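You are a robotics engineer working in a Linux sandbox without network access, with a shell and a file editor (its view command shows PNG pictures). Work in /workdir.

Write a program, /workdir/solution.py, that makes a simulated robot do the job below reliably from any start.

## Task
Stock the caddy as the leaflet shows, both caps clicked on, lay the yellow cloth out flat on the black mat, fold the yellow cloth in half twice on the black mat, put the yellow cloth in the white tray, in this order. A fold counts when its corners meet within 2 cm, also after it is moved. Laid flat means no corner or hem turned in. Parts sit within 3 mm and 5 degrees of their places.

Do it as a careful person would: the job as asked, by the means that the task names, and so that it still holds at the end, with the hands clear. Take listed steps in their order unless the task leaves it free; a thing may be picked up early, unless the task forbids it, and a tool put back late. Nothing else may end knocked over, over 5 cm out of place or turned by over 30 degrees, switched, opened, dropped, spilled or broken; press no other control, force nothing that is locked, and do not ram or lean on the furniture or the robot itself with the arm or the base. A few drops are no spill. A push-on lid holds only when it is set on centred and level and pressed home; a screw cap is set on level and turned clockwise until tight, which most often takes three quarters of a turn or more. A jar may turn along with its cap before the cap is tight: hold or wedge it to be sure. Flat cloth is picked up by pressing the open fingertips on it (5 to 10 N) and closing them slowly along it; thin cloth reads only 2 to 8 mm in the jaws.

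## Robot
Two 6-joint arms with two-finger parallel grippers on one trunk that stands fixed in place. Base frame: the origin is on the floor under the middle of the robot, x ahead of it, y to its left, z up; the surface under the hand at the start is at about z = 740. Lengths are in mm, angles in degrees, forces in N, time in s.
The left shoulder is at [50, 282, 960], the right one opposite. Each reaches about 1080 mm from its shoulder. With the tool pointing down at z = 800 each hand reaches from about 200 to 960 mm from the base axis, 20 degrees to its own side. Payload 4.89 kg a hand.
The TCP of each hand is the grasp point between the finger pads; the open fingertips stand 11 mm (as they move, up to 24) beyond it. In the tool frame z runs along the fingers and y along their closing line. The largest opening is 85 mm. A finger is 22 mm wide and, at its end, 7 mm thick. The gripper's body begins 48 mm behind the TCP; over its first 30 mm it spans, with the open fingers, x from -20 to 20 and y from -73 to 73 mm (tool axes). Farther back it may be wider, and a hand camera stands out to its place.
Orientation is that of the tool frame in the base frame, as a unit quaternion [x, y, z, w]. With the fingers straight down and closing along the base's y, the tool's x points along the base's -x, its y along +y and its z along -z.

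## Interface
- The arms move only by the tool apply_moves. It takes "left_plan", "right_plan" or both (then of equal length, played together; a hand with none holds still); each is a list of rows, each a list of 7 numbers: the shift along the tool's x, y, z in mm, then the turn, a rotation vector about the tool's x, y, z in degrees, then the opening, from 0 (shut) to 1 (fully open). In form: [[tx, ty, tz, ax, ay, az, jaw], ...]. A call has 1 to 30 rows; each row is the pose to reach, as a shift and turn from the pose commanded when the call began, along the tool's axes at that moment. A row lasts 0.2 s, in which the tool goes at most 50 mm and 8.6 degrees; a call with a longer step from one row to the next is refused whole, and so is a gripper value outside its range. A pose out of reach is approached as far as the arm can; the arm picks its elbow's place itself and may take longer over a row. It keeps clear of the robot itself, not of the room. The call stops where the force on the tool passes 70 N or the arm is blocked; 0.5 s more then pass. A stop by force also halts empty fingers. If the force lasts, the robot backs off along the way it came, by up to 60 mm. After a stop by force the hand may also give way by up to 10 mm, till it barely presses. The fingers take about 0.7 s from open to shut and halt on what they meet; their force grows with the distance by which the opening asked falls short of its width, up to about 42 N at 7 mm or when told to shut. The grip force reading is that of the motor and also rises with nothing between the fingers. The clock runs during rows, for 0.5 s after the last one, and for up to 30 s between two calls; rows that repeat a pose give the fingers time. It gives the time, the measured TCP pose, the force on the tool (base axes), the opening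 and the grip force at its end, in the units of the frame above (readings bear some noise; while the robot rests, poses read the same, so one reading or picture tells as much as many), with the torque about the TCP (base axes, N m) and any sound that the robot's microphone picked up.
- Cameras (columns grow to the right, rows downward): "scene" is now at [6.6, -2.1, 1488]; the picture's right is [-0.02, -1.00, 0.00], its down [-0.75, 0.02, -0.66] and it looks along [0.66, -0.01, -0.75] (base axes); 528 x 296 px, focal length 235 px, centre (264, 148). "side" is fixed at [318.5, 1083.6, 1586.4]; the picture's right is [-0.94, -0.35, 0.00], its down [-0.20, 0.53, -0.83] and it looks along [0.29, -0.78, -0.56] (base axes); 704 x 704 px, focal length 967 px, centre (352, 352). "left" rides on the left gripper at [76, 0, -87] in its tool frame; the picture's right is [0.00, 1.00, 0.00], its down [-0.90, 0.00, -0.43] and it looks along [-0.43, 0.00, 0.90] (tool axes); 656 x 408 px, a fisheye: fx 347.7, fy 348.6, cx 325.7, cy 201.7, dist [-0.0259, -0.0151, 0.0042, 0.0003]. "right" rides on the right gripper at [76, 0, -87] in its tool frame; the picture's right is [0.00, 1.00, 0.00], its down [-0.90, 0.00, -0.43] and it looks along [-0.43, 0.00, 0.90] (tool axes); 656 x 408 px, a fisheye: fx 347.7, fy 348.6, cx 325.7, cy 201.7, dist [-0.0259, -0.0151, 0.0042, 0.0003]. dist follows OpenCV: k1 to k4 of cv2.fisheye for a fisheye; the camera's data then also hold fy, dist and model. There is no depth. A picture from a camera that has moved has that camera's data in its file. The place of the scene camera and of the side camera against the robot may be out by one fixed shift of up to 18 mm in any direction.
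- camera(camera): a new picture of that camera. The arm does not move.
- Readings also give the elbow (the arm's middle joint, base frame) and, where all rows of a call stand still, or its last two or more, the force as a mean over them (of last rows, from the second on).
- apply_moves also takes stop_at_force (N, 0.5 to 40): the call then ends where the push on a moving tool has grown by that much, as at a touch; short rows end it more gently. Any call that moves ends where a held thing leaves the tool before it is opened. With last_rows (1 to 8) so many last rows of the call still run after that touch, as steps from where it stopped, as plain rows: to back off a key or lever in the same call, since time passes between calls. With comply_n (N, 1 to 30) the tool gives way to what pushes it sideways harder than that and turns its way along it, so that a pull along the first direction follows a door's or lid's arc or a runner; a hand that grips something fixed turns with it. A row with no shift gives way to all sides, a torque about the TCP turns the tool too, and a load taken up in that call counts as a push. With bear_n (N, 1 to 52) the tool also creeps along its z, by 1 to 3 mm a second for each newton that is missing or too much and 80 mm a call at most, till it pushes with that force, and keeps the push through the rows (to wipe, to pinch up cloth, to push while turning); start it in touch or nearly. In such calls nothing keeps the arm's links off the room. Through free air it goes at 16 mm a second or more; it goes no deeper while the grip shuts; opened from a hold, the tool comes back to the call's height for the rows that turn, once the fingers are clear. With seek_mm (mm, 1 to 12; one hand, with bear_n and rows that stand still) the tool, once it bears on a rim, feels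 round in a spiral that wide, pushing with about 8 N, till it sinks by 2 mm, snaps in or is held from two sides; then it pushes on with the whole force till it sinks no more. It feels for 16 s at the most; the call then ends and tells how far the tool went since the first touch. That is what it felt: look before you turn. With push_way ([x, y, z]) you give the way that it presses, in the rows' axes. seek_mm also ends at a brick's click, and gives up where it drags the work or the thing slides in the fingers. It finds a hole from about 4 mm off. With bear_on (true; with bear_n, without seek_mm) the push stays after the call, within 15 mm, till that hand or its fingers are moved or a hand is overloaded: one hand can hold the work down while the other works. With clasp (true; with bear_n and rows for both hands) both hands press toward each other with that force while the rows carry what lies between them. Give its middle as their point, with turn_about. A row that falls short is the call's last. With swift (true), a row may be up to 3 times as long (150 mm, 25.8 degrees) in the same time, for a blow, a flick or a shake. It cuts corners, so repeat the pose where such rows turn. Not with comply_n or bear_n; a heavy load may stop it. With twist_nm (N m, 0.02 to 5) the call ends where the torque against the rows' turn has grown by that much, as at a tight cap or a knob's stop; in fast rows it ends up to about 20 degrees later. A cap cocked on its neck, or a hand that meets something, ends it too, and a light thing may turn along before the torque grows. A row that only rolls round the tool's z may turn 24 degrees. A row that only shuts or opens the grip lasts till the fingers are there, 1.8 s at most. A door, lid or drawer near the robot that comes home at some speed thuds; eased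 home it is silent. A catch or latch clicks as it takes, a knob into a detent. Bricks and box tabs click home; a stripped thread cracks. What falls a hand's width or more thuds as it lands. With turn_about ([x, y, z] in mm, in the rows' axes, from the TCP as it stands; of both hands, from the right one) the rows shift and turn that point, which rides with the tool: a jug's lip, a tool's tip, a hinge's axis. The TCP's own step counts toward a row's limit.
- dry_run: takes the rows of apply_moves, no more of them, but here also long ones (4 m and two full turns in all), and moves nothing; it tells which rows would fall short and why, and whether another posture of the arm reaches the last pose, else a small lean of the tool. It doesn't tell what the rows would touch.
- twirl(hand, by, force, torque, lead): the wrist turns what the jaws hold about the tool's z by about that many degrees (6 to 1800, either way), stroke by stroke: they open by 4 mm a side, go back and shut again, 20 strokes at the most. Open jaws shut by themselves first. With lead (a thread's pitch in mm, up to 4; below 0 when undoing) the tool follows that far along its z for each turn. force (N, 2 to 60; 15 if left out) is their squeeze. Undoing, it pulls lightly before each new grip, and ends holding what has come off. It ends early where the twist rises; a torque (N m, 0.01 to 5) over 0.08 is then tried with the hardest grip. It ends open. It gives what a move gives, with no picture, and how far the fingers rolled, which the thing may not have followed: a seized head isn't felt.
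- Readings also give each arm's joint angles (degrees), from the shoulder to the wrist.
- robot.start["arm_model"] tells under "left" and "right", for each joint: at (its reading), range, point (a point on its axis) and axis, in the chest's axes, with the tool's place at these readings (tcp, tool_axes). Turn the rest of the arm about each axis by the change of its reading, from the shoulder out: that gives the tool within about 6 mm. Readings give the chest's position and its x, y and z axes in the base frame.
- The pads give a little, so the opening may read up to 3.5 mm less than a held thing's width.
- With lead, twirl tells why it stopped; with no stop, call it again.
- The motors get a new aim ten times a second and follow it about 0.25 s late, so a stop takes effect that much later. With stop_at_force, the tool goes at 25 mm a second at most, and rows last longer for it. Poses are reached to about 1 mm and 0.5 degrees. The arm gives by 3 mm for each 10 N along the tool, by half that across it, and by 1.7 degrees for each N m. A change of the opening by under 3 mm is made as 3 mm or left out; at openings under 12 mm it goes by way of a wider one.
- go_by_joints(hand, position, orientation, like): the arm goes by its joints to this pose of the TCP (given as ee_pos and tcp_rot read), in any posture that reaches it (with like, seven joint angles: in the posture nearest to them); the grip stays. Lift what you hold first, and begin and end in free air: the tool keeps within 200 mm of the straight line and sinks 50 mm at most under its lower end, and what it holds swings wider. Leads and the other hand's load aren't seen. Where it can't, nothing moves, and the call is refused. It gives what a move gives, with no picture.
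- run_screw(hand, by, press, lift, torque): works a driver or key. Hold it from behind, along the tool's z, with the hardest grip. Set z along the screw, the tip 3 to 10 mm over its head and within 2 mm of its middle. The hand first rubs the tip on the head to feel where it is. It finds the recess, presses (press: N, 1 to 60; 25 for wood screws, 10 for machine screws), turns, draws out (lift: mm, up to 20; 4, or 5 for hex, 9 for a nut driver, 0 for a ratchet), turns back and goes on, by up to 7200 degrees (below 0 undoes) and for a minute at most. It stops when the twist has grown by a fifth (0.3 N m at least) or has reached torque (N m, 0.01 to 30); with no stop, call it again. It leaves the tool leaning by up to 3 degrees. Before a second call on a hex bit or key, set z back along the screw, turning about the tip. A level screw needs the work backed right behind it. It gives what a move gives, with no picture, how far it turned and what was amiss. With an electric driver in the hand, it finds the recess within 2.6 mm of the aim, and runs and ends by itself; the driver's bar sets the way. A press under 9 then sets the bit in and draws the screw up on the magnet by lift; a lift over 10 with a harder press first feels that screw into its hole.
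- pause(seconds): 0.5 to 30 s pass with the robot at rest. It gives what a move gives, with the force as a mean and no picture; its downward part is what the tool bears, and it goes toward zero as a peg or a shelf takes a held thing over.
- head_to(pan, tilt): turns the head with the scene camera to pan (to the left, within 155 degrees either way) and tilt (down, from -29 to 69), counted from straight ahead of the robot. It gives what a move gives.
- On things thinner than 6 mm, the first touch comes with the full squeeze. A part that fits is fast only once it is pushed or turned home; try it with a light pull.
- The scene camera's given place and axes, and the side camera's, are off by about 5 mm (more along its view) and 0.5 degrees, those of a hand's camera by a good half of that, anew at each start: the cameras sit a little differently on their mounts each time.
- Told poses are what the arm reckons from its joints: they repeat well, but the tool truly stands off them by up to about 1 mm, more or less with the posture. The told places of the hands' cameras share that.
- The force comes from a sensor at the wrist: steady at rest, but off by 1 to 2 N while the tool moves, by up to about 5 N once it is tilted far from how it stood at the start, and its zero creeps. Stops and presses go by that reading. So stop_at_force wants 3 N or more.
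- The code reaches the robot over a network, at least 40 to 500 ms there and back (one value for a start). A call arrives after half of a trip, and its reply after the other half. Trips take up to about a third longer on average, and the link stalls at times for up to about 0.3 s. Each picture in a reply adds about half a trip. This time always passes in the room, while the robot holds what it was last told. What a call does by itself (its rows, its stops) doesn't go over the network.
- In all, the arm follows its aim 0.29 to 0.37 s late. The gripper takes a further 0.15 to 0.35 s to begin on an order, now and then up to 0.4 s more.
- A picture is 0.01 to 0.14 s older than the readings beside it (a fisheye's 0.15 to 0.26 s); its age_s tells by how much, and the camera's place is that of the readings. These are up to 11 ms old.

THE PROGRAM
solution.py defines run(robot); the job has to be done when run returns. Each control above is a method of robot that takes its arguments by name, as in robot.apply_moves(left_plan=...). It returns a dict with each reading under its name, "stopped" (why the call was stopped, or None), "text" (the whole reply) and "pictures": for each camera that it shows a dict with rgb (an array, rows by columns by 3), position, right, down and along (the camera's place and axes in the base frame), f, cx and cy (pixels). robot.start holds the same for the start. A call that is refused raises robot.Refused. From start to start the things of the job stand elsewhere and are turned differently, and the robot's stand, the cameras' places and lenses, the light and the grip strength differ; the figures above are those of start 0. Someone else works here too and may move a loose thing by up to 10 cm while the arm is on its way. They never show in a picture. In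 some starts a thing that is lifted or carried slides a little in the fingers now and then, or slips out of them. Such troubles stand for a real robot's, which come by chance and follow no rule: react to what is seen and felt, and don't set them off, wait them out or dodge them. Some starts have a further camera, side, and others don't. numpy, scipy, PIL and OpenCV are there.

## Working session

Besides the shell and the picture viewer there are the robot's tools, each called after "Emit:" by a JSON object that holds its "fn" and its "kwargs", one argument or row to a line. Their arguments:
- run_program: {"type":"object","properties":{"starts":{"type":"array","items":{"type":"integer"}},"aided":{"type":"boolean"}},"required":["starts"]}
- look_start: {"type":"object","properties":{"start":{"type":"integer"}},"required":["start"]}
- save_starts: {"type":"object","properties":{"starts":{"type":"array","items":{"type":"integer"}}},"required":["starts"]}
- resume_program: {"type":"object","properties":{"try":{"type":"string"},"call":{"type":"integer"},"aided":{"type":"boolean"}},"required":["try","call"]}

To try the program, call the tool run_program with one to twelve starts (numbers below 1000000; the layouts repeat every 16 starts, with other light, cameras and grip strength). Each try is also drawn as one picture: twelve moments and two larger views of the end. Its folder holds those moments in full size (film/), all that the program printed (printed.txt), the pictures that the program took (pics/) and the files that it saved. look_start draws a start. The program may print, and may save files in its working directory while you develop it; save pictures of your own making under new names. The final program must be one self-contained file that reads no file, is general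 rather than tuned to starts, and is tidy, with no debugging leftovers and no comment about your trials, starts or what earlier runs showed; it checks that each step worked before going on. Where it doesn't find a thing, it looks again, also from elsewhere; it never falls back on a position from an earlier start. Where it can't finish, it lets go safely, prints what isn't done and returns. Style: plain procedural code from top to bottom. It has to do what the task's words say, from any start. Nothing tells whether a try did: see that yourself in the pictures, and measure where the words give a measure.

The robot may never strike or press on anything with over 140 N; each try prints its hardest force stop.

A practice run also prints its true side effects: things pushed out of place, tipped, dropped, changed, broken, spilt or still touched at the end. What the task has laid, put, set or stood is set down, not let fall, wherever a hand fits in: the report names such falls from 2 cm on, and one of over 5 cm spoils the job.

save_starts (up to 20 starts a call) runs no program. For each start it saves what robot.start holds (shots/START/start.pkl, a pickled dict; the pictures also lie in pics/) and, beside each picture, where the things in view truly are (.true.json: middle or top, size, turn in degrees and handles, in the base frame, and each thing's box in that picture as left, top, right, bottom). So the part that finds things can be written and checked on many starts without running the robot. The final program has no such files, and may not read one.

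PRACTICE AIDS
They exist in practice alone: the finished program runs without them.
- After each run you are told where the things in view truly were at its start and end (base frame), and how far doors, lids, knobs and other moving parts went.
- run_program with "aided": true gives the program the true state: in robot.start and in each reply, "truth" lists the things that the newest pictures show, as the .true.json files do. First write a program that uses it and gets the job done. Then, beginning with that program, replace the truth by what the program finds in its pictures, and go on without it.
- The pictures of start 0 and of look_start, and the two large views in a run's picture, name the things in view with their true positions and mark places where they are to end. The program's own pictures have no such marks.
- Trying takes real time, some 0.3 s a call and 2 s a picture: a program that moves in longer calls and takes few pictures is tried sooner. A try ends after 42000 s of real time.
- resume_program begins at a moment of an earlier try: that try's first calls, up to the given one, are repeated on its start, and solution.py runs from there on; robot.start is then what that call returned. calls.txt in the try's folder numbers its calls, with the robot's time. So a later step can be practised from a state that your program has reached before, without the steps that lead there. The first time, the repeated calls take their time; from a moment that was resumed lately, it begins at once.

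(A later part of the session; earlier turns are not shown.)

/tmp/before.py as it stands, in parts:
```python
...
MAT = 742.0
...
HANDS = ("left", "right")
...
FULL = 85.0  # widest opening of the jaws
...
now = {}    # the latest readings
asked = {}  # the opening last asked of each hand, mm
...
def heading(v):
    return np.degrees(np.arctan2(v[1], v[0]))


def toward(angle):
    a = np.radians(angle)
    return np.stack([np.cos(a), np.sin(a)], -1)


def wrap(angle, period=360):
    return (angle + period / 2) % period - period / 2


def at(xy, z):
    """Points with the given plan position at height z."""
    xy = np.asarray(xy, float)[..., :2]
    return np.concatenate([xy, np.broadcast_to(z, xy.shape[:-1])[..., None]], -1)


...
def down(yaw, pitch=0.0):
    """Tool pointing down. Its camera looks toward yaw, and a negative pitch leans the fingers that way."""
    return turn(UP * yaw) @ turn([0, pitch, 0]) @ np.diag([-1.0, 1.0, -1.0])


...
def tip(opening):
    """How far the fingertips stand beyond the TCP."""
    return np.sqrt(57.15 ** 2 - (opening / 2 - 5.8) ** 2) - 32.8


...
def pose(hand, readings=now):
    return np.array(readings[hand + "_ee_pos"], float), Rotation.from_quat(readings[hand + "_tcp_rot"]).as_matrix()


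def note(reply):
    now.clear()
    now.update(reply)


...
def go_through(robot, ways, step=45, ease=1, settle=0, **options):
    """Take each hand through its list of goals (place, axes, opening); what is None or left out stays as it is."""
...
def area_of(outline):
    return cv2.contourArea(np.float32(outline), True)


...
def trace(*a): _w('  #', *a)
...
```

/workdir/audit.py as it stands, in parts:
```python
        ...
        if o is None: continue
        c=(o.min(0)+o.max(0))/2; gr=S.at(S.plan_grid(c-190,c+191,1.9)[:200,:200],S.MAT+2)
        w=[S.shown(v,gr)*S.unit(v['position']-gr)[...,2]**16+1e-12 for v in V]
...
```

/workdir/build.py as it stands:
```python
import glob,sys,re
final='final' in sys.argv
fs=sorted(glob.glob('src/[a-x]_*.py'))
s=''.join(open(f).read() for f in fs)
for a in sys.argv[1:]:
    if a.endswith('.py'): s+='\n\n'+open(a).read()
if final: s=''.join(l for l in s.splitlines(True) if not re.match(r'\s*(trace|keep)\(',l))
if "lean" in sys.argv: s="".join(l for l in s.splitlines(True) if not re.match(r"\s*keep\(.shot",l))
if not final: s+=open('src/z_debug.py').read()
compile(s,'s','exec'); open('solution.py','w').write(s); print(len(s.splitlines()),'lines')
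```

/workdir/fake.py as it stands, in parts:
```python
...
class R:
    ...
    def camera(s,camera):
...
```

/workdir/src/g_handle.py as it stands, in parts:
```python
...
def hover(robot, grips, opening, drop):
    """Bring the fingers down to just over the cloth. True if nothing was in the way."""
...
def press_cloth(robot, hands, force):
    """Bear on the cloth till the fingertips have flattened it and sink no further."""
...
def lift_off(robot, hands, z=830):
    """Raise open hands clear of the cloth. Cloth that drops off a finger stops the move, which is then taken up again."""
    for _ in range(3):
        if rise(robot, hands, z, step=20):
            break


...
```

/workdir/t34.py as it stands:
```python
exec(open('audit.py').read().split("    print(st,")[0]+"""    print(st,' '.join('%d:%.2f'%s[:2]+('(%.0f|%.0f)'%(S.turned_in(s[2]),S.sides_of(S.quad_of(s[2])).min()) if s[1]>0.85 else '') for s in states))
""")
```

Emit:
{"fn": "run_program", "kwargs": {
  "starts": [1012,1013,1014,1015,1016,1017,1018,1019,1020,1021,1022,1023],
  "aided": false
}}

```text
start 1012: the program ran to its end; ended at 754 s after 357 calls; force stops 0; side effects: none; picture: runs/135_start1012/film.png
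truly, at the start (base frame, mm): cleaning caddy middle [604.0, 376.0, 756.0], turned -113.0 degrees; screen spray middle [434.0, 412.0, 792.0], turned 98.0 degrees; dusting brush middle [440.0, 340.0, 787.0], turned 55.0 degrees; swab tube middle [496.0, 359.0, 773.0], turned -36.0 degrees; spray cap middle [350.0, 437.0, 754.0], turned -151.0 degrees; swab tube top middle [504.0, 408.0, 750.0], turned -60.0 degrees; yellow cloth middle [838.0, -318.0, 760.0], its own corners [[835.0, -335.0, 741.0], [942.0, -280.0, 742.0], [858.0, -372.0, 768.0], [723.0, -353.0, 741.0]], 22% lying open; black mat top [584.0, 41.0, 742.0], turned -86.0 degrees; white tray top [540.0, -328.0, 744.0], turned -86.0 degrees; white tray middle [540.0, -328.0, 752.0], turned -86.0 degrees
truly, at the end (base frame, mm): cleaning caddy middle [605.0, 376.0, 756.0], turned -113.0 degrees; screen spray middle [623.0, 419.0, 797.0], turned 95.0 degrees; dusting brush middle [604.0, 375.0, 793.0], turned 70.0 degrees; swab tube middle [587.0, 333.0, 779.0], turned -39.0 degrees; spray cap middle [623.0, 419.0, 840.0], turned -152.0 degrees; swab tube top middle [587.0, 333.0, 813.0], turned -62.0 degrees; yellow cloth middle [545.0, -337.0, 749.0], its own corners [[471.0, -274.0, 745.0], [473.0, -273.0, 747.0], [473.0, -267.0, 750.0], [473.0, -272.0, 752.0]], 27% lying open; black mat top [584.0, 41.0, 742.0], turned -86.0 degrees; white tray top [540.0, -328.0, 744.0], turned -86.0 degrees; battery packet middle [503.0, -511.0, 748.0], turned 7.0 degrees; white tray middle [540.0, -328.0, 752.0], turned -86.0 degrees; bit packet middle [622.0, -503.0, 748.0], turned 0.0 degrees; teal kit box inner wall middle [606.0, -628.0, 741.0], turned to -0.0 degrees (shut 90.0, open 0.0); teal kit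 box right front ear middle [483.0, -696.0, 741.0], turned to -0.0 degrees (shut 90.0, open 0.0); teal kit box wall top middle [608.0, -657.0, 741.0], turned to -0.0 degrees (shut 90.0, open 0.0); pick tin middle [717.0, -496.0, 748.0], turned -86.0 degrees
truly, parts that move: teal kit box inner wall turns from 90 (shut) to 0 (open) degrees: -0 at the start, -0 to -0 on the way, -0 at the end; teal kit box right front ear turns from 90 (shut) to 0 (open) degrees: -0 at the start, -0 to -0 on the way, -0 at the end; teal kit box wall top turns from 90 (shut) to 0 (open) degrees: -0 at the start, -0 to -0 on the way, -0 at the end; teal kit box front wall turns from 90 (shut) to 0 (open) degrees: -0 at the start, -0 to -0 on the way, -0 at the end; teal kit box left front ear turns from 90 (shut) to 0 (open) degrees: -0 at the start, -0 to -0 on the way, -0 at the end
Done.

start 1013: the program ran to its end; ended at 1197 s after 488 calls; force stops 0; side effects: none; picture: runs/135_start1013/film.png
truly, at the start (base frame, mm): cleaning caddy middle [638.0, 447.0, 756.0], turned -91.0 degrees; screen spray middle [776.0, 437.0, 792.0], turned -93.0 degrees; dusting brush middle [450.0, 435.0, 787.0], turned 81.0 degrees; swab tube middle [708.0, 440.0, 773.0], turned 35.0 degrees; spray cap middle [514.0, 379.0, 754.0], turned -151.0 degrees; swab tube top middle [737.0, 530.0, 750.0], turned 170.0 degrees; yellow cloth middle [933.0, -240.0, 761.0], its own corners [[910.0, -261.0, 741.0], [1008.0, -211.0, 742.0], [933.0, -291.0, 778.0], [852.0, -307.0, 741.0]], 20% lying open; black mat top [654.0, 117.0, 742.0], turned -87.0 degrees; white tray top [607.0, -252.0, 744.0], turned -87.0 degrees; white tray middle [607.0, -252.0, 752.0], turned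 -87.0 degrees; leaflet middle [1001.0, 186.0, 873.0], turned -85.0 degrees
truly, at the end (base frame, mm): cleaning caddy middle [638.0, 447.0, 756.0], turned -91.0 degrees; screen spray middle [640.0, 494.0, 797.0], turned -134.0 degrees; dusting brush middle [638.0, 444.0, 793.0], turned -121.0 degrees; swab tube middle [638.0, 400.0, 779.0], turned -35.0 degrees; spray cap middle [640.0, 494.0, 840.0], turned -152.0 degrees; swab tube top middle [638.0, 400.0, 813.0], turned 158.0 degrees; yellow cloth middle [610.0, -257.0, 749.0], its own corners [[536.0, -191.0, 745.0], [538.0, -189.0, 749.0], [539.0, -183.0, 748.0], [538.0, -192.0, 748.0]], 26% lying open; black mat top [654.0, 117.0, 742.0], turned -87.0 degrees; white tray top [607.0, -252.0, 744.0], turned -87.0 degrees; battery packet middle [567.0, -434.0, 748.0], turned 6.0 degrees; teal kit box right front ear middle [546.0, -618.0, 741.0], turned to -0.0 degrees (shut 90.0, open 0.0); bit packet middle [687.0, -427.0, 748.0], turned -1.0 degrees; white tray middle [607.0, -252.0, 752.0], turned -87.0 degrees; teal kit box inner wall middle [670.0, -552.0, 741.0], turned to -0.0 degrees (shut 90.0, open 0.0); teal kit box wall top middle [672.0, -581.0, 741.0], turned to -0.0 degrees (shut 90.0, open 0.0); teal kit box front wall middle [673.0, -610.0, 741.0], turned to -0.0 degrees (shut 90.0, open 0.0)
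truly, parts that move: teal kit box right front ear turns from 90 (shut) to 0 (open) degrees: -0 at the start, -0 to -0 on the way, -0 at the end; teal kit box inner wall turns from 90 (shut) to 0 (open) degrees: -0 at the start, -0 to -0 on the way, -0 at the end; teal kit box wall top turns from 90 (shut) to 0 (open) degrees: -0 at the start, -0 to -0 on the way, -0 at the end; teal kit box front wall turns from 90 (shut) to 0 (open) degrees: -0 at the start, -0 to -0 on the way, -0 at the end; teal kit box left front ear turns from 90 (shut) to 0 (open) degrees: -0 at the start, -0 to -0 on the way, -0 at the end
Done.

start 1014: the program ran to its end; ended at 782 s after 375 calls; force stops 0; side effects: none; picture: runs/135_start1014/film.png
truly, at the start (base frame, mm): cleaning caddy middle [575.0, 273.0, 758.0], turned 92.0 degrees; screen spray middle [444.0, 349.0, 792.0], turned -5.0 degrees; dusting brush middle [384.0, 336.0, 787.0], turned -24.0 degrees; swab tube middle [483.0, 403.0, 773.0], turned 154.0 degrees; spray cap middle [559.0, 406.0, 754.0], turned 136.0 degrees; swab tube top middle [789.0, 355.0, 750.0], turned 104.0 degrees; yellow cloth middle [755.0, -411.0, 769.0], its own corners [[744.0, -405.0, 741.0], [828.0, -366.0, 744.0], [693.0, -391.0, 748.0], [647.0, -396.0, 742.0]], 20% lying open; black mat top [558.0, -3.0, 742.0], turned -97.0 degrees; white tray top [445.0, -357.0, 744.0], turned -97.0 degrees; white tray middle [445.0, -357.0, 752.0], turned -97.0 degrees; bit packet middle [493.0, -544.0, 748.0], turned -11.0 degrees; pick tin middle [587.0, -555.0, 748.0], turned -97.0 degrees; battery packet middle [374.0, -529.0, 748.0], turned -4.0 degrees; teal kit box inner wall middle [453.0, -664.0, 741.0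], turned to -0.0 degrees (shut 90.0, open 0.0); teal kit box wall top middle [450.0, -692.0, 741.0], turned to -0.0 degrees (shut 90.0, open 0.0); leaflet middle [912.0, -9.0, 873.0], turned -99.0 degrees
truly, at the end (base frame, mm): cleaning caddy middle [575.0, 273.0, 758.0], turned 93.0 degrees; screen spray middle [577.0, 227.0, 800.0], turned 46.0 degrees; dusting brush middle [575.0, 275.0, 794.0], turned -24.0 degrees; swab tube middle [573.0, 319.0, 780.0], turned 154.0 degrees; spray cap middle [578.0, 227.0, 842.0], turned 136.0 degrees; swab tube top middle [573.0, 320.0, 813.0], turned 104.0 degrees; yellow cloth middle [449.0, -364.0, 748.0], its own corners [[389.0, -287.0, 746.0], [388.0, -288.0, 745.0], [377.0, -301.0, 755.0], [392.0, -280.0, 747.0]], 28% lying open; black mat top [558.0, -3.0, 742.0], turned -97.0 degrees; white tray top [445.0, -357.0, 744.0], turned -97.0 degrees; white tray middle [445.0, -357.0, 752.0], turned -97.0 degrees; battery packet middle [374.0, -529.0, 748.0], turned -4.0 degrees; bit packet middle [493.0, -544.0, 748.0], turned -11.0 degrees; pick tin middle [587.0, -555.0, 748.0], turned -97.0 degrees; teal kit box inner wall middle [453.0, -664.0, 741.0], turned to -0.0 degrees (shut 90.0, open 0.0); teal kit box wall top middle [450.0, -692.0, 741.0], turned to -0.0 degrees (shut 90.0, open 0.0); teal kit box front wall middle [447.0, -721.0, 741.0], turned to -0.0 degrees (shut 90.0, open 0.0)
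truly, parts that move: teal kit box inner wall turns from 90 (shut) to 0 (open) degrees: -0 at the start, -0 to -0 on the way, -0 at the end; teal kit box wall top turns from 90 (shut) to 0 (open) degrees: -0 at the start, -0 to -0 on the way, -0 at the end; teal kit box front wall turns from 90 (shut) to 0 (open) degrees: -0 at the start, -0 to -0 on the way, -0 at the end; teal kit box left front ear turns from 90 (shut) to 0 (open) degrees: -0 at the start, -0 to -0 on the way, -0 at the end; teal kit box right front ear turns from 90 (shut) to 0 (open) degrees: -0 at the start, -0 to -0 on the way, -0 at the end
Done.

start 1015: the program ran to its end; ended at 907 s after 408 calls; force stops 0; side effects: none; picture: runs/135_start1015/film.png
truly, at the start (base frame, mm): cleaning caddy middle [762.0, 356.0, 756.0], turned -176.0 degrees; screen spray middle [602.0, 297.0, 792.0], turned -162.0 degrees; dusting brush middle [596.0, 376.0, 787.0], turned -50.0 degrees; swab tube middle [529.0, 302.0, 773.0], turned -17.0 degrees; spray cap middle [476.0, 247.0, 754.0], turned -140.0 degrees; swab tube top middle [539.0, 361.0, 750.0], turned 76.0 degrees; yellow cloth middle [883.0, -337.0, 763.0], its own corners [[873.0, -345.0, 741.0], [982.0, -318.0, 742.0], [879.0, -392.0, 774.0], [778.0, -367.0, 741.0]], 23% lying open; black mat top [697.0, -37.0, 742.0], turned -90.0 degrees; white tray top [626.0, -402.0, 744.0], turned -90.0 degrees; white tray middle [626.0, -402.0, 752.0], turned -90.0 degrees
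truly, at the end (base frame, mm): cleaning caddy middle [762.0, 356.0, 756.0], turned -176.0 degrees; screen spray middle [809.0, 359.0, 797.0], turned -122.0 degrees; dusting brush middle [760.0, 356.0, 793.0], turned -50.0 degrees; swab tube middle [716.0, 352.0, 779.0], turned -17.0 degrees; spray cap middle [809.0, 359.0, 840.0], turned -140.0 degrees; swab tube top middle [716.0, 352.0, 813.0], turned 76.0 degrees; yellow cloth middle [633.0, -408.0, 749.0], its own corners [[564.0, -333.0, 748.0], [565.0, -339.0, 747.0], [564.0, -338.0, 745.0], [561.0, -340.0, 752.0]], 25% lying open; black mat top [697.0, -37.0, 742.0], turned -90.0 degrees; white tray top [626.0, -402.0, 744.0], turned -90.0 degrees; battery packet middle [576.0, -582.0, 748.0], turned 3.0 degrees; white tray middle [626.0, -402.0, 752.0], turned -90.0 degrees; bit packet middle [696.0, -582.0, 748.0], turned -4.0 degrees; teal kit box right front ear middle [542.0, -764.0, 741.0], turned to -0.0 degrees (shut 90.0, open 0.0); teal kit box inner wall middle [670.0, -706.0, 741.0], turned to -0.0 degrees (shut 90.0, open 0.0)
truly, parts that move: teal kit box right front ear turns from 90 (shut) to 0 (open) degrees: -0 at the start, -0 to -0 on the way, -0 at the end; teal kit box inner wall turns from 90 (shut) to 0 (open) degrees: -0 at the start, -0 to -0 on the way, -0 at the end; teal kit box wall top turns from 90 (shut) to 0 (open) degrees: -0 at the start, -0 to -0 on the way, -0 at the end; teal kit box front wall turns from 90 (shut) to 0 (open) degrees: -0 at the start, -0 to -0 on the way, -0 at the end
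Done.

start 1016: the program ran to its end; ended at 1276 s after 517 calls; force stops 0; side effects: none; picture: runs/135_start1016/film.png
truly, at the start (base frame, mm): cleaning caddy middle [664.0, 370.0, 758.0], turned -174.0 degrees; screen spray middle [504.0, 373.0, 792.0], turned -68.0 degrees; dusting brush middle [439.0, 490.0, 787.0], turned -144.0 degrees; swab tube middle [437.0, 438.0, 773.0], turned 3.0 degrees; spray cap middle [390.0, 396.0, 754.0], turned 176.0 degrees; swab tube top middle [688.0, 497.0, 750.0], turned -33.0 degrees; yellow cloth middle [835.0, -194.0, 763.0], its own corners [[826.0, -210.0, 741.0], [935.0, -186.0, 741.0], [865.0, -205.0, 800.0], [724.0, -207.0, 741.0]], 22% lying open; black mat top [595.0, 105.0, 742.0], turned -84.0 degrees; white tray top [563.0, -265.0, 744.0], turned -84.0 degrees; white tray middle [563.0, -265.0, 752.0], turned -84.0 degrees
truly, at the end (base frame, mm): cleaning caddy middle [664.0, 370.0, 758.0], turned -174.0 degrees; screen spray middle [711.0, 378.0, 799.0], turned -68.0 degrees; dusting brush middle [662.0, 372.0, 794.0], turned 156.0 degrees; swab tube middle [618.0, 366.0, 781.0], turned 1.0 degrees; spray cap middle [710.0, 380.0, 842.0], turned 175.0 degrees; swab tube top middle [618.0, 368.0, 814.0], turned -34.0 degrees; yellow cloth middle [568.0, -267.0, 749.0], its own corners [[494.0, -205.0, 745.0], [486.0, -213.0, 745.0], [495.0, -201.0, 747.0], [494.0, -205.0, 747.0]], 27% lying open; black mat top [595.0, 105.0, 742.0], turned -84.0 degrees; white tray top [563.0, -265.0, 744.0], turned -84.0 degrees; battery packet middle [531.0, -449.0, 748.0], turned 9.0 degrees; bit packet middle [650.0, -437.0, 748.0], turned 2.0 degrees; teal kit box right front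 ear middle [517.0, -634.0, 741.0], turned to -0.0 degrees (shut 90.0, open 0.0); white tray middle [563.0, -265.0, 752.0], turned -84.0 degrees; teal kit box inner wall middle [638.0, -563.0, 741.0], turned to -0.0 degrees (shut 90.0, open 0.0); teal kit box wall top middle [641.0, -592.0, 741.0], turned to -0.0 degrees (shut 90.0, open 0.0); teal kit box front wall middle [644.0, -621.0, 741.0], turned to -0.0 degrees (shut 90.0, open 0.0)
truly, parts that move: teal kit box right front ear turns from 90 (shut) to 0 (open) degrees: -0 at the start, -0 to -0 on the way, -0 at the end; teal kit box inner wall turns from 90 (shut) to 0 (open) degrees: -0 at the start, -0 to -0 on the way, -0 at the end; teal kit box wall top turns from 90 (shut) to 0 (open) degrees: -0 at the start, -0 to -0 on the way, -0 at the end; teal kit box front wall turns from 90 (shut) to 0 (open) degrees: -0 at the start, -0 to -0 on the way, -0 at the end
Done.

start 1017: the program ran to its end; ended at 789 s after 366 calls; force stops 0; side effects: none; picture: runs/135_start1017/film.png
truly, at the start (base frame, mm): cleaning caddy middle [606.0, 279.0, 756.0], turned -42.0 degrees; screen spray middle [373.0, 344.0, 792.0], turned 1.0 degrees; dusting brush middle [487.0, 252.0, 787.0], turned 44.0 degrees; swab tube middle [698.0, 179.0, 773.0], turned 6.0 degrees; spray cap middle [400.0, 204.0, 754.0], turned -92.0 degrees; swab tube top middle [405.0, 256.0, 750.0], turned -113.0 degrees; yellow cloth middle [755.0, -367.0, 760.0], its own corners [[737.0, -380.0, 741.0], [836.0, -323.0, 742.0], [739.0, -434.0, 755.0], [671.0, -440.0, 743.0]], 19% lying open; black mat top [556.0, -87.0, 742.0], turned -88.0 degrees; white tray top [498.0, -454.0, 744.0], turned -88.0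 degrees; white tray middle [498.0, -454.0, 752.0], turned -88.0 degrees; pick tin middle [668.0, -628.0, 748.0], turned -88.0 degrees; bit packet middle [573.0, -631.0, 748.0], turned -2.0 degrees
truly, at the end (base frame, mm): cleaning caddy middle [606.0, 279.0, 756.0], turned -42.0 degrees; screen spray middle [572.0, 310.0, 797.0], turned 1.0 degrees; dusting brush middle [609.0, 278.0, 793.0], turned 48.0 degrees; swab tube middle [642.0, 248.0, 779.0], turned 2.0 degrees; spray cap middle [572.0, 310.0, 840.0], turned -57.0 degrees; swab tube top middle [642.0, 248.0, 813.0], turned -114.0 degrees; yellow cloth middle [503.0, -463.0, 750.0], its own corners [[437.0, -391.0, 745.0], [435.0, -391.0, 750.0], [436.0, -384.0, 749.0], [436.0, -395.0, 747.0]], 26% lying open; black mat top [556.0, -87.0, 742.0], turned -88.0 degrees; white tray top [498.0, -454.0, 744.0], turned -88.0 degrees; white tray middle [498.0, -454.0, 752.0], turned -88.0 degrees; battery packet middle [453.0, -635.0, 748.0], turned 5.0 degrees; bit packet middle [573.0, -631.0, 748.0], turned -2.0 degrees; pick tin middle [668.0, -628.0, 748.0], turned -88.0 degrees; teal kit box inner wall middle [552.0, -756.0, 741.0], turned to -0.0 degrees (shut 90.0, open 0.0); teal kit box wall top middle [553.0, -785.0, 741.0], turned to -0.0 degrees (shut 90.0, open 0.0)
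truly, parts that move: teal kit box inner wall turns from 90 (shut) to 0 (open) degrees: -0 at the start, -0 to -0 on the way, -0 at the end; teal kit box wall top turns from 90 (shut) to 0 (open) degrees: -0 at the start, -0 to -0 on the way, -0 at the end; teal kit box left front ear turns from 90 (shut) to 0 (open) degrees: -0 at the start, -0 to -0 on the way, -0 at the end; teal kit box front wall turns from 90 (shut) to 0 (open) degrees: -0 at the start, -0 to -0 on the way, -0 at the end; teal kit box right front ear turns from 90 (shut) to 0 (open) degrees: -0 at the start, -0 to -0 on the way, -0 at the end
Done.

start 1018: the program ran to its end; ended at 690 s after 325 calls; force stops 0; side effects: none; picture: runs/135_start1018/film.png
truly, at the start (base frame, mm): cleaning caddy middle [627.0, 406.0, 756.0], turned -164.0 degrees; screen spray middle [761.0, 353.0, 792.0], turned 1.0 degrees; dusting brush middle [484.0, 330.0, 787.0], turned -70.0 degrees; swab tube middle [700.0, 296.0, 773.0], turned 176.0 degrees; spray cap middle [567.0, 301.0, 754.0], turned 152.0 degrees; swab tube top middle [476.0, 413.0, 750.0], turned 157.0 degrees; yellow cloth middle [932.0, -305.0, 765.0], its own corners [[919.0, -321.0, 742.0], [1030.0, -302.0, 742.0], [907.0, -366.0, 741.0], [839.0, -339.0, 741.0]], 19% lying open; black mat top [652.0, 14.0, 742.0], turned -88.0 degrees; white tray top [597.0, -354.0, 744.0], turned -88.0 degrees; white tray middle [597.0, -354.0, 752.0], turned -88.0 degrees; battery packet middle [555.0, -536.0, 748.0], turned 5.0 degrees; bit packet middle [675.0, -531.0, 748.0], turned -2.0 degrees; pick tin middle [770.0, -527.0, 748.0], turned -88.0 degrees
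truly, at the end (base frame, mm): cleaning caddy middle [627.0, 406.0, 756.0], turned -164.0 degrees; screen spray middle [672.0, 418.0, 797.0], turned 1.0 degrees; dusting brush middle [624.0, 405.0, 793.0], turned -70.0 degrees; swab tube middle [582.0, 393.0, 779.0], turned 176.0 degrees; spray cap middle [672.0, 418.0, 840.0], turned 131.0 degrees; swab tube top middle [582.0, 393.0, 813.0], turned 152.0 degrees; yellow cloth middle [602.0, -355.0, 748.0], its own corners [[528.0, -288.0, 745.0], [532.0, -287.0, 748.0], [530.0, -283.0, 750.0], [531.0, -293.0, 760.0]], 27% lying open; black mat top [652.0, 14.0, 742.0], turned -88.0 degrees; white tray top [597.0, -354.0, 744.0], turned -88.0 degrees; battery packet middle [555.0, -536.0, 748.0], turned 5.0 degrees; white tray middle [597.0, -354.0, 752.0], turned -88.0 degrees; bit packet middle [675.0, -531.0, 748.0], turned -2.0 degrees; teal kit box right front ear middle [530.0, -719.0, 741.0], turned to -0.0 degrees (shut 90.0, open 0.0); teal kit box inner wall middle [655.0, -656.0, 741.0], turned to -0.0 degrees (shut 90.0, open 0.0); teal kit box wall top middle [656.0, -684.0, 741.0], turned to -0.0 degrees (shut 90.0, open 0.0); pick tin middle [770.0, -527.0, 748.0], turned -88.0 degrees
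truly, parts that move: teal kit box right front ear turns from 90 (shut) to 0 (open) degrees: -0 at the start, -0 to -0 on the way, -0 at the end; teal kit box inner wall turns from 90 (shut) to 0 (open) degrees: -0 at the start, -0 to -0 on the way, -0 at the end; teal kit box wall top turns from 90 (shut) to 0 (open) degrees: -0 at the start, -0 to -0 on the way, -0 at the end; teal kit box left front ear turns from 90 (shut) to 0 (open) degrees: -0 at the start, -0 to -0 on the way, -0 at the end; teal kit box front wall turns from 90 (shut) to 0 (open) degrees: -0 at the start, -0 to -0 on the way, -0 at the end
Done.

start 1019: the program ran to its end; ended at 820 s after 392 calls; force stops 0; side effects: none; picture: runs/135_start1019/film.png
truly, at the start (base frame, mm): cleaning caddy middle [624.0, 347.0, 758.0], turned -39.0 degrees; screen spray middle [757.0, 410.0, 792.0], turned 102.0 degrees; dusting brush middle [837.0, 482.0, 787.0], turned 87.0 degrees; swab tube middle [496.0, 387.0, 773.0], turned -35.0 degrees; spray cap middle [579.0, 457.0, 754.0], turned 111.0 degrees; swab tube top middle [524.0, 451.0, 750.0], turned 31.0 degrees; yellow cloth middle [916.0, -341.0, 761.0], its own corners [[905.0, -341.0, 741.0], [1033.0, -357.0, 742.0], [865.0, -395.0, 768.0], [814.0, -316.0, 741.0]], 22% lying open; black mat top [692.0, 84.0, 742.0], turned -90.0 degrees; white tray top [624.0, -281.0, 744.0], turned -90.0 degrees; white tray middle [624.0, -281.0, 752.0], turned -90.0 degrees; battery packet middle [575.0, -462.0, 748.0], turned 3.0 degrees
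truly, at the end (base frame, mm): cleaning caddy middle [624.0, 347.0, 758.0], turned -39.0 degrees; screen spray middle [589.0, 379.0, 798.0], turned 102.0 degrees; dusting brush middle [626.0, 348.0, 794.0], turned 87.0 degrees; swab tube middle [661.0, 319.0, 781.0], turned -36.0 degrees; spray cap middle [589.0, 380.0, 841.0], turned 112.0 degrees; swab tube top middle [661.0, 320.0, 815.0], turned -173.0 degrees; yellow cloth middle [634.0, -287.0, 748.0], its own corners [[565.0, -215.0, 745.0], [566.0, -218.0, 747.0], [567.0, -211.0, 752.0], [566.0, -219.0, 758.0]], 26% lying open; black mat top [692.0, 84.0, 742.0], turned -90.0 degrees; white tray top [624.0, -281.0, 744.0], turned -90.0 degrees; battery packet middle [575.0, -462.0, 748.0], turned 3.0 degrees; teal kit box right front ear middle [544.0, -644.0, 741.0], turned to -0.0 degrees (shut 90.0, open 0.0); white tray middle [624.0, -281.0, 752.0], turned -90.0 degrees; bit packet middle [695.0, -461.0, 748.0], turned -4.0 degrees; teal kit box inner wall middle [671.0, -585.0, 741.0], turned to -0.0 degrees (shut 90.0, open 0.0); teal kit box wall top middle [671.0, -614.0, 741.0], turned to -0.0 degrees (shut 90.0, open 0.0); teal kit box front wall middle [672.0, -643.0, 741.0], turned to -0.0 degrees (shut 90.0, open 0.0)
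truly, parts that move: teal kit box right front ear turns from 90 (shut) to 0 (open) degrees: -0 at the start, -0 to -0 on the way, -0 at the end; teal kit box inner wall turns from 90 (shut) to 0 (open) degrees: -0 at the start, -0 to -0 on the way, -0 at the end; teal kit box wall top turns from 90 (shut) to 0 (open) degrees: -0 at the start, -0 to -0 on the way, -0 at the end; teal kit box front wall turns from 90 (shut) to 0 (open) degrees: -0 at the start, -0 to -0 on the way, -0 at the end; teal kit box left front ear turns from 90 (shut) to 0 (open) degrees: -0 at the start, -0 to -0 on the way, -0 at the end
Done.

start 1020: the program ran to its end; ended at 765 s after 371 calls; force stops 0; side effects: none; picture: runs/135_start1020/film.png
truly, at the start (base frame, mm): cleaning caddy middle [772.0, 423.0, 756.0], turned -150.0 degrees; screen spray middle [655.0, 368.0, 792.0], turned -106.0 degrees; dusting brush middle [443.0, 408.0, 787.0], turned 29.0 degrees; swab tube middle [428.0, 331.0, 773.0], turned -173.0 degrees; spray cap middle [544.0, 409.0, 754.0], turned -91.0 degrees; swab tube top middle [552.0, 459.0, 750.0], turned 160.0 degrees; yellow cloth middle [827.0, -258.0, 762.0], its own corners [[810.0, -275.0, 741.0], [918.0, -250.0, 742.0], [744.0, -300.0, 756.0], [725.0, -297.0, 741.0]], 17% lying open; black mat top [621.0, 53.0, 742.0], turned -87.0 degrees; white tray top [568.0, -315.0, 744.0], turned -87.0 degrees; white tray middle [568.0, -315.0, 752.0], turned -87.0 degrees; bit packet middle [647.0, -491.0, 748.0], turned -1.0 degrees; pick tin middle [742.0, -487.0, 748.0], turned -87.0 degrees; battery packet middle [527.0, -497.0, 748.0], turned 6.0 degrees; leaflet middle [972.0, 48.0, 873.0], turned -88.0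 degrees
truly, at the end (base frame, mm): cleaning caddy middle [772.0, 423.0, 756.0], turned -150.0 degrees; screen spray middle [812.0, 446.0, 797.0], turned -106.0 degrees; dusting brush middle [769.0, 421.0, 793.0], turned 29.0 degrees; swab tube middle [731.0, 399.0, 779.0], turned -172.0 degrees; spray cap middle [812.0, 446.0, 840.0], turned -87.0 degrees; swab tube top middle [731.0, 399.0, 813.0], turned 164.0 degrees; yellow cloth middle [578.0, -323.0, 749.0], its own corners [[505.0, -256.0, 745.0], [507.0, -259.0, 748.0], [507.0, -251.0, 754.0], [505.0, -258.0, 754.0]], 26% lying open; black mat top [621.0, 53.0, 742.0], turned -87.0 degrees; white tray top [568.0, -315.0, 744.0], turned -87.0 degrees; battery packet middle [527.0, -497.0, 748.0], turned 6.0 degrees; white tray middle [568.0, -315.0, 752.0], turned -87.0 degrees; bit packet middle [647.0, -491.0, 748.0], turned -1.0 degrees; teal kit box right front ear middle [503.0, -680.0, 741.0], turned to -0.0 degrees (shut 90.0, open 0.0); teal kit box inner wall middle [628.0, -616.0, 741.0], turned to -0.0 degrees (shut 90.0, open 0.0); teal kit box wall top middle [629.0, -645.0, 741.0], turned to -0.0 degrees (shut 90.0, open 0.0); teal kit box front wall middle [630.0, -674.0, 741.0], turned to -0.0 degrees (shut 90.0, open 0.0)
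truly, parts that move: teal kit box right front ear turns from 90 (shut) to 0 (open) degrees: -0 at the start, -0 to -0 on the way, -0 at the end; teal kit box inner wall turns from 90 (shut) to 0 (open) degrees: -0 at the start, -0 to -0 on the way, -0 at the end; teal kit box wall top turns from 90 (shut) to 0 (open) degrees: -0 at the start, -0 to -0 on the way, -0 at the end; teal kit box front wall turns from 90 (shut) to 0 (open) degrees: -0 at the start, -0 to -0 on the way, -0 at the end; teal kit box left front ear turns from 90 (shut) to 0 (open) degrees: -0 at the start, -0 to -0 on the way, -0 at the end
Done.

start 1021: the program ran to its end; ended at 897 s after 365 calls; force stops 0; side effects: none; picture: runs/135_start1021/film.png
truly, at the start (base frame, mm): cleaning caddy middle [632.0, 345.0, 756.0], turned -159.0 degrees; screen spray middle [446.0, 381.0, 792.0], turned 48.0 degrees; dusting brush middle [457.0, 293.0, 787.0], turned -67.0 degrees; swab tube middle [377.0, 400.0, 773.0], turned -48.0 degrees; spray cap middle [508.0, 278.0, 754.0], turned -163.0 degrees; swab tube top middle [502.0, 353.0, 750.0], turned 119.0 degrees; yellow cloth middle [763.0, -336.0, 758.0], its own corners [[743.0, -331.0, 741.0], [867.0, -298.0, 742.0], [777.0, -389.0, 743.0], [666.0, -419.0, 741.0]], 25% lying open; black mat top [602.0, -15.0, 742.0], turned -90.0 degrees; white tray top [530.0, -380.0, 744.0], turned -90.0 degrees; white tray middle [530.0, -380.0, 752.0], turned -90.0 degrees; bit packet middle [598.0, -560.0, 748.0], turned -4.0 degrees; battery packet middle [478.0, -559.0, 748.0], turned 3.0 degrees; pick tin middle [693.0, -561.0, 748.0], turned -90.0 degrees
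truly, at the end (base frame, mm): cleaning caddy middle [632.0, 345.0, 756.0], turned -159.0 degrees; screen spray middle [676.0, 362.0, 797.0], turned 30.0 degrees; dusting brush middle [631.0, 344.0, 793.0], turned -62.0 degrees; swab tube middle [589.0, 328.0, 779.0], turned -47.0 degrees; spray cap middle [676.0, 362.0, 840.0], turned -164.0 degrees; swab tube top middle [589.0, 328.0, 813.0], turned 120.0 degrees; yellow cloth middle [536.0, -388.0, 749.0], its own corners [[466.0, -319.0, 745.0], [471.0, -319.0, 747.0], [464.0, -312.0, 751.0], [462.0, -322.0, 750.0]], 26% lying open; black mat top [602.0, -15.0, 742.0], turned -90.0 degrees; white tray top [530.0, -380.0, 744.0], turned -90.0 degrees; white tray middle [530.0, -380.0, 752.0], turned -90.0 degrees; battery packet middle [478.0, -559.0, 748.0], turned 3.0 degrees; bit packet middle [598.0, -560.0, 748.0], turned -4.0 degrees; teal kit box inner wall middle [573.0, -684.0, 741.0], turned to -0.0 degrees (shut 90.0, open 0.0); pick tin middle [693.0, -561.0, 748.0], turned -90.0 degrees; teal kit box right front ear middle [445.0, -741.0, 741.0], turned to -0.0 degrees (shut 90.0, open 0.0); teal kit box wall top middle [572.0, -713.0, 741.0], turned to -0.0 degrees (shut 90.0, open 0.0)
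truly, parts that move: teal kit box inner wall turns from 90 (shut) to 0 (open) degrees: -0 at the start, -0 to -0 on the way, -0 at the end; teal kit box right front ear turns from 90 (shut) to 0 (open) degrees: -0 at the start, -0 to -0 on the way, -0 at the end; teal kit box wall top turns from 90 (shut) to 0 (open) degrees: -0 at the start, -0 to -0 on the way, -0 at the end; teal kit box left front ear turns from 90 (shut) to 0 (open) degrees: -0 at the start, -0 to -0 on the way, -0 at the end; teal kit box front wall turns from 90 (shut) to 0 (open) degrees: -0 at the start, -0 to -0 on the way, -0 at the end
Done.

start 1022: the program ran to its end; ended at 763 s after 355 calls; force stops 0; side effects: none; picture: runs/135_start1022/film.png
truly, at the start (base frame, mm): cleaning caddy middle [775.0, 217.0, 757.0], turned 93.0 degrees; screen spray middle [610.0, 330.0, 792.0], turned 144.0 degrees; dusting brush middle [677.0, 277.0, 787.0], turned -35.0 degrees; swab tube middle [703.0, 333.0, 773.0], turned -41.0 degrees; spray cap middle [567.0, 251.0, 754.0], turned 165.0 degrees; swab tube top middle [557.0, 370.0, 750.0], turned 129.0 degrees; yellow cloth middle [826.0, -423.0, 762.0], its own corners [[796.0, -440.0, 744.0], [894.0, -421.0, 742.0], [773.0, -426.0, 756.0], [731.0, -474.0, 741.0]], 23% lying open; black mat top [674.0, -55.0, 742.0], turned -97.0 degrees; white tray top [562.0, -409.0, 744.0], turned -97.0 degrees; white tray middle [562.0, -409.0, 752.0], turned -97.0 degrees; battery packet middle [491.0, -582.0, 748.0], turned -4.0 degrees; bit packet middle [610.0, -596.0, 748.0], turned -11.0 degrees; pick tin middle [705.0, -608.0, 748.0], turned -97.0 degrees; teal kit box inner wall middle [571.0, -716.0, 741.0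], turned to -0.0 degrees (shut 90.0, open 0.0)
truly, at the end (base frame, mm): cleaning caddy middle [775.0, 217.0, 757.0], turned 93.0 degrees; screen spray middle [778.0, 171.0, 800.0], turned 144.0 degrees; dusting brush middle [775.0, 220.0, 794.0], turned -35.0 degrees; swab tube middle [773.0, 264.0, 780.0], turned -39.0 degrees; spray cap middle [778.0, 171.0, 842.0], turned 165.0 degrees; swab tube top middle [773.0, 264.0, 813.0], turned 136.0 degrees; yellow cloth middle [572.0, -420.0, 749.0], its own corners [[510.0, -343.0, 751.0], [529.0, -334.0, 749.0], [510.0, -346.0, 753.0], [509.0, -342.0, 750.0]], 27% lying open; black mat top [674.0, -55.0, 742.0], turned -97.0 degrees; white tray top [562.0, -409.0, 744.0], turned -97.0 degrees; white tray middle [562.0, -409.0, 752.0], turned -97.0 degrees; battery packet middle [491.0, -582.0, 748.0], turned -4.0 degrees; bit packet middle [610.0, -596.0, 748.0], turned -11.0 degrees; teal kit box inner wall middle [571.0, -716.0, 741.0], turned to -0.0 degrees (shut 90.0, open 0.0); pick tin middle [705.0, -608.0, 748.0], turned -97.0 degrees; teal kit box right front ear middle [437.0, -760.0, 741.0], turned to -0.0 degrees (shut 90.0, open 0.0); teal kit box wall top middle [568.0, -745.0, 741.0], turned to -0.0 degrees (shut 90.0, open 0.0)
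truly, parts that move: teal kit box inner wall turns from 90 (shut) to 0 (open) degrees: -0 at the start, -0 to -0 on the way, -0 at the end; teal kit box right front ear turns from 90 (shut) to 0 (open) degrees: -0 at the start, -0 to -0 on the way, -0 at the end; teal kit box wall top turns from 90 (shut) to 0 (open) degrees: -0 at the start, -0 to -0 on the way, -0 at the end; teal kit box left front ear turns from 90 (shut) to 0 (open) degrees: -0 at the start, -0 to -0 on the way, -0 at the end; teal kit box front wall turns from 90 (shut) to 0 (open) degrees: -0 at the start, -0 to -0 on the way, -0 at the end
Done.

start 1023: the program ran to its end; ended at 878 s after 339 calls; force stops 0; side effects: none; picture: runs/135_start1023/film.png
truly, at the start (base frame, mm): cleaning caddy middle [550.0, 444.0, 756.0], turned -81.0 degrees; screen spray middle [352.0, 342.0, 792.0], turned -21.0 degrees; dusting brush middle [625.0, 437.0, 787.0], turned -32.0 degrees; swab tube middle [418.0, 347.0, 773.0], turned 76.0 degrees; spray cap middle [478.0, 422.0, 754.0], turned 66.0 degrees; swab tube top middle [388.0, 451.0, 750.0], turned -26.0 degrees; yellow cloth middle [877.0, -245.0, 762.0], its own corners [[864.0, -262.0, 742.0], [975.0, -243.0, 742.0], [850.0, -294.0, 756.0], [776.0, -287.0, 741.0]], 19% lying open; black mat top [599.0, 79.0, 742.0], turned -84.0 degrees; white tray top [567.0, -291.0, 744.0], turned -84.0 degrees; white tray middle [567.0, -291.0, 752.0], turned -84.0 degrees; pick tin middle [749.0, -453.0, 748.0], turned -84.0 degrees; bit packet middle [655.0, -463.0, 748.0], turned 2.0 degrees; battery packet middle [535.0, -475.0, 748.0], turned 9.0 degrees; leaflet middle [942.0, 180.0, 873.0], turned -82.0 degrees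; teal kit box inner wall middle [642.0, -589.0, 741.0], turned to -0.0 degrees (shut 90.0, open 0.0); teal kit box wall top middle [645.0, -617.0, 741.0], turned to -0.0 degrees (shut 90.0, open 0.0)
truly, at the end (base frame, mm): cleaning caddy middle [550.0, 444.0, 756.0], turned -81.0 degrees; screen spray middle [543.0, 490.0, 797.0], turned -54.0 degrees; dusting brush middle [551.0, 441.0, 793.0], turned -98.0 degrees; swab tube middle [559.0, 397.0, 779.0], turned 72.0 degrees; spray cap middle [543.0, 490.0, 840.0], turned 143.0 degrees; swab tube top middle [559.0, 397.0, 813.0], turned -35.0 degrees; yellow cloth middle [574.0, -294.0, 748.0], its own corners [[497.0, -234.0, 745.0], [498.0, -236.0, 748.0], [496.0, -226.0, 748.0], [497.0, -236.0, 760.0]], 26% lying open; black mat top [599.0, 79.0, 742.0], turned -84.0 degrees; white tray top [567.0, -291.0, 744.0], turned -84.0 degrees; battery packet middle [535.0, -475.0, 748.0], turned 9.0 degrees; white tray middle [567.0, -291.0, 752.0], turned -84.0 degrees; bit packet middle [655.0, -463.0, 748.0], turned 2.0 degrees; teal kit box right front ear middle [521.0, -660.0, 741.0], turned to -0.0 degrees (shut 90.0, open 0.0); teal kit box inner wall middle [642.0, -589.0, 741.0], turned to -0.0 degrees (shut 90.0, open 0.0); teal kit box wall top middle [645.0, -617.0, 741.0], turned to -0.0 degrees (shut 90.0, open 0.0); teal kit box front wall middle [648.0, -647.0, 741.0], turned to -0.0 degrees (shut 90.0, open 0.0)
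truly, parts that move: teal kit box inner wall turns from 90 (shut) to 0 (open) degrees: -0 at the start, -0 to -0 on the way, -0 at the end; teal kit box wall top turns from 90 (shut) to 0 (open) degrees: -0 at the start, -0 to -0 on the way, -0 at the end; teal kit box right front ear turns from 90 (shut) to 0 (open) degrees: -0 at the start, -0 to -0 on the way, -0 at the end; teal kit box front wall turns from 90 (shut) to 0 (open) degrees: -0 at the start, -0 to -0 on the way, -0 at the end; teal kit box left front ear turns from 90 (shut) to 0 (open) degrees: -0 at the start, -0 to -0 on the way, -0 at the end
Done.
```

```bash
cd /workdir && python3 t34.py 135 && cat > stages.py <<'E'
"""stages.py RUN starts: all top views after the cloth first lay open"""
exec(open('audit.py').read().replace('c-190,c+191,1.9)[:200,:200]','c-R,c+R+1,R/130)[:260,:260]').replace("c=(o.min(0)","R=185 if S.area_of(o)>0.33*290**2 else 110; c=(o.min(0)").replace("R=Rot","RR=Rot").replace("R.as_","RR.as_").split("    print(st,")[0]+"""    ims=[s[3] for s in states[-7:]]; ims+=[np.zeros_like(ims[0])]
    rows+= [np.hstack(ims[:4]),np.hstack(ims[4:])]
cv2.imwrite('v/audit.png',np.vstack(rows))
""")
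E
python3 stages.py 135 1014 1022
```

```text
1012 187:0.23 283:1.03(7|290) 298:1.03(7|290) 312:1.01(6|287) 330:0.52 344:0.51 362:0.27 378:0.27 402:0.26
1013 314:0.19 427:1.02(2|289) 441:1.00(6|287) 462:0.52 476:0.50 498:0.26 513:0.26 537:0.26
1014 177:0.27 265:1.04(8|290) 289:1.04(7|290) 303:1.03(10|294) 325:0.52 339:0.51 361:0.27 377:0.28 395:0.28 419:0.27
1015 180:0.22 243:0.36 357:1.03(4|291) 371:1.01(4|288) 389:0.52 402:0.51 420:0.26 436:0.27 456:0.26
1016 185:0.21 427:1.02(10|291) 442:1.04(9|293) 455:1.02(12|291) 477:0.53 491:0.51 515:0.27 530:0.27 548:0.27 572:0.27
1017 183:0.18 305:1.01(4|286) 319:0.98(7|284) 337:0.52 351:0.50 373:0.26 388:0.25 413:0.26
1018 178:0.17 268:1.01(4|287) 282:0.99(6|285) 300:0.51 314:0.50 332:0.26 348:0.26 368:0.25
1019 228:0.23 315:1.03(6|289) 330:1.04(5|289) 344:1.01(6|286) 362:0.53 376:0.51 398:0.27 413:0.27 438:0.26
1020 208:0.16 312:1.02(5|292) 326:1.01(5|289) 344:0.52 358:0.50 376:0.27 392:0.27 416:0.26
1021 204:0.24 300:1.03(3|289) 314:1.01(5|287) 332:0.52 346:0.50 368:0.26 384:0.27 408:0.27
1022 181:0.26 275:1.01(10|287) 291:1.01(7|287) 305:1.00(7|285) 323:0.52 337:0.50 359:0.27 375:0.27 399:0.26
1023 183:0.18 273:1.02(4|292) 287:1.00(5|289) 309:0.52 323:0.51 345:0.26 361:0.27 386:0.26
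```

View /workdir/v/audit.png

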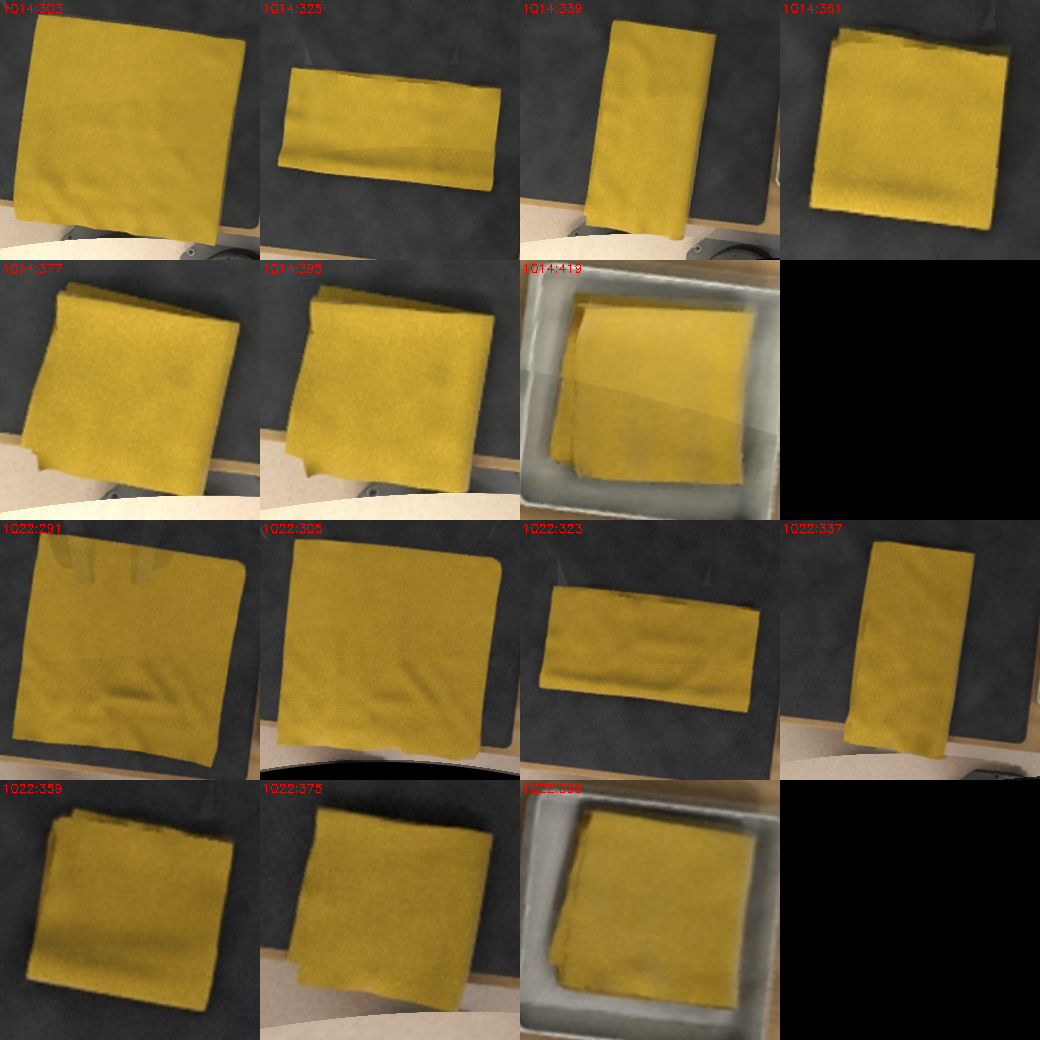

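```bash
cd /workdir && sed -n '310,345p' runs/135_start1014/calls.txt | cut -c1-200; grep -B3 -A3 "tow/go_through" runs/116_start262/log.txt | tail -8 | cut -c1-200
```

```text
310 659.8 s camera
311 660.0 s camera
312 662.0 s apply_moves
313 664.6 s apply_moves
314 666.7 s apply_moves
315 670.2 s apply_moves
316 673.8 s apply_moves
317 673.9 s camera
318 676.0 s apply_moves
319 676.0 s camera
320 679.1 s apply_moves
321 679.2 s camera
322 683.7 s apply_moves
323 686.0 s apply_moves
324 686.1 s camera
325 688.8 s apply_moves
326 690.3 s apply_moves
327 694.2 s apply_moves
328 695.4 s apply_moves
329 697.1 s apply_moves
330 698.1 s apply_moves
331 700.2 s apply_moves
332 700.3 s camera
333 702.4 s apply_moves
334 702.5 s camera
335 705.3 s apply_moves
336 705.4 s camera
337 708.2 s apply_moves
338 708.3 s camera
339 712.0 s apply_moves
340 714.4 s apply_moves
341 714.4 s camera
342 717.0 s apply_moves
343 718.6 s apply_moves
344 719.7 s apply_moves
345 721.0 s apply_moves
--
  # still there 1.00 139
403 tow/press_cloth 9 t796 8s r [350.5, 34.6, 762.2] F[-1, -2, 11] w67.2 g3  
404 tow/press_cloth 4 t797 7s r [350.5, 34.7, 762.3] F[-1, -2, 9] w66.8 g2  
405 tow/go_through 2 t799 9s r [345.1, 33.2, 762.5] F[3, 0, 9] w66.5 g2  
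406 rise/go_through 7 t801 5s r [344.7, 32.8, 896.8] F[0, -1, 1] w65.5 g0  
407 park/go_through 1 t802 1s l [430.6, 440.0, 1000.0] F[0, -1, 0] w84.8 g0  
408 rise/go_through 1 t803 1s r [344.9, 32.7, 899.7] F[0, 0, 0] w65.5 g0  
```

```bash
cd /workdir && grep -n "MAT_HALF =" src/*.py; cat > x_e16.py <<'E'
def T_(robot, cam="scene"):
    return {t["name"]: t for t in robot.camera(camera=cam)["truth"]}

def run(robot):
    note(robot.start)
    for hand in HANDS: asked[hand] = FULL
    T = T_(robot); first = T["black mat"]["yaw"]  # way from the leading side into the packet
    def state():
        c = T_(robot)["yellow cloth"]; k = np.array(c["own_corners"])
        F = np.array([toward(first), toward(first + 90)])
        return np.array(c["centre"][:2]), np.c_[(k - k[0])[:, :2] @ F.T, k[:, 2] - 743], k.mean(0)[:2]
    centre, before, stack = state(); trace("REL start", before.round().astype(int).tolist())
    for force, step, opening, point, mode in VARIANTS:
        first = heading(stack - centre) - 135
        centre, before, stack = state()
        a, l = toward(first), toward(first + 90)
        course = [(centre - 90 * a * t * (2 - t) - 90 * l * t ** 2, first + 90 * t) for t in np.linspace(0, 1, 10)]
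        twist = wrap(first + 45, 180) - 45 - first
        track = [(m - (72 - point) * toward(y), y + twist) for m, y in course]
        place, yaw = track[0]
        hover(robot, {"right": (place - opening / 2 * toward(yaw + 90), toward(yaw + 90), yaw)}, opening, 0)
        press_cloth(robot, ["right"], force)
        z = pose("right")[0][2]; tq = now["right_ft_torque"]
        ways = {"right": [(at(p, z - 0.5 * (mode == "pos")), down(y)) for p, y in track]}
        go_through(robot, ways, step=step, settle=1, **({} if mode == "pos" else dict(bear_n=force)))
        f = now["right_force"]
        lift_off(robot, ["right"], 830)
        first += 90
        centre, after, stack = state()
        trace("REL", force, step, opening, point, mode, "tipz %.1f" % (z - tip(opening) - MAT), tq, f, "lag %.0f" % wrap(first + 135 - heading(stack - centre)), (after - before)[1:, :2].round().astype(int).tolist(), after[:, 2].astype(int).tolist())

VARIANTS = [(10, 14, 66, 46, "bear"), (4, 14, 66, 46, "bear"), (10, 14, 84, 30, "bear"), (20, 14, 66, 46, "bear")] * 2
E
python3 build.py x_e16.py
```

```text
src/c_vision.py:230:MAT_HALF = (229.0, 249.5)
1879 lines
```

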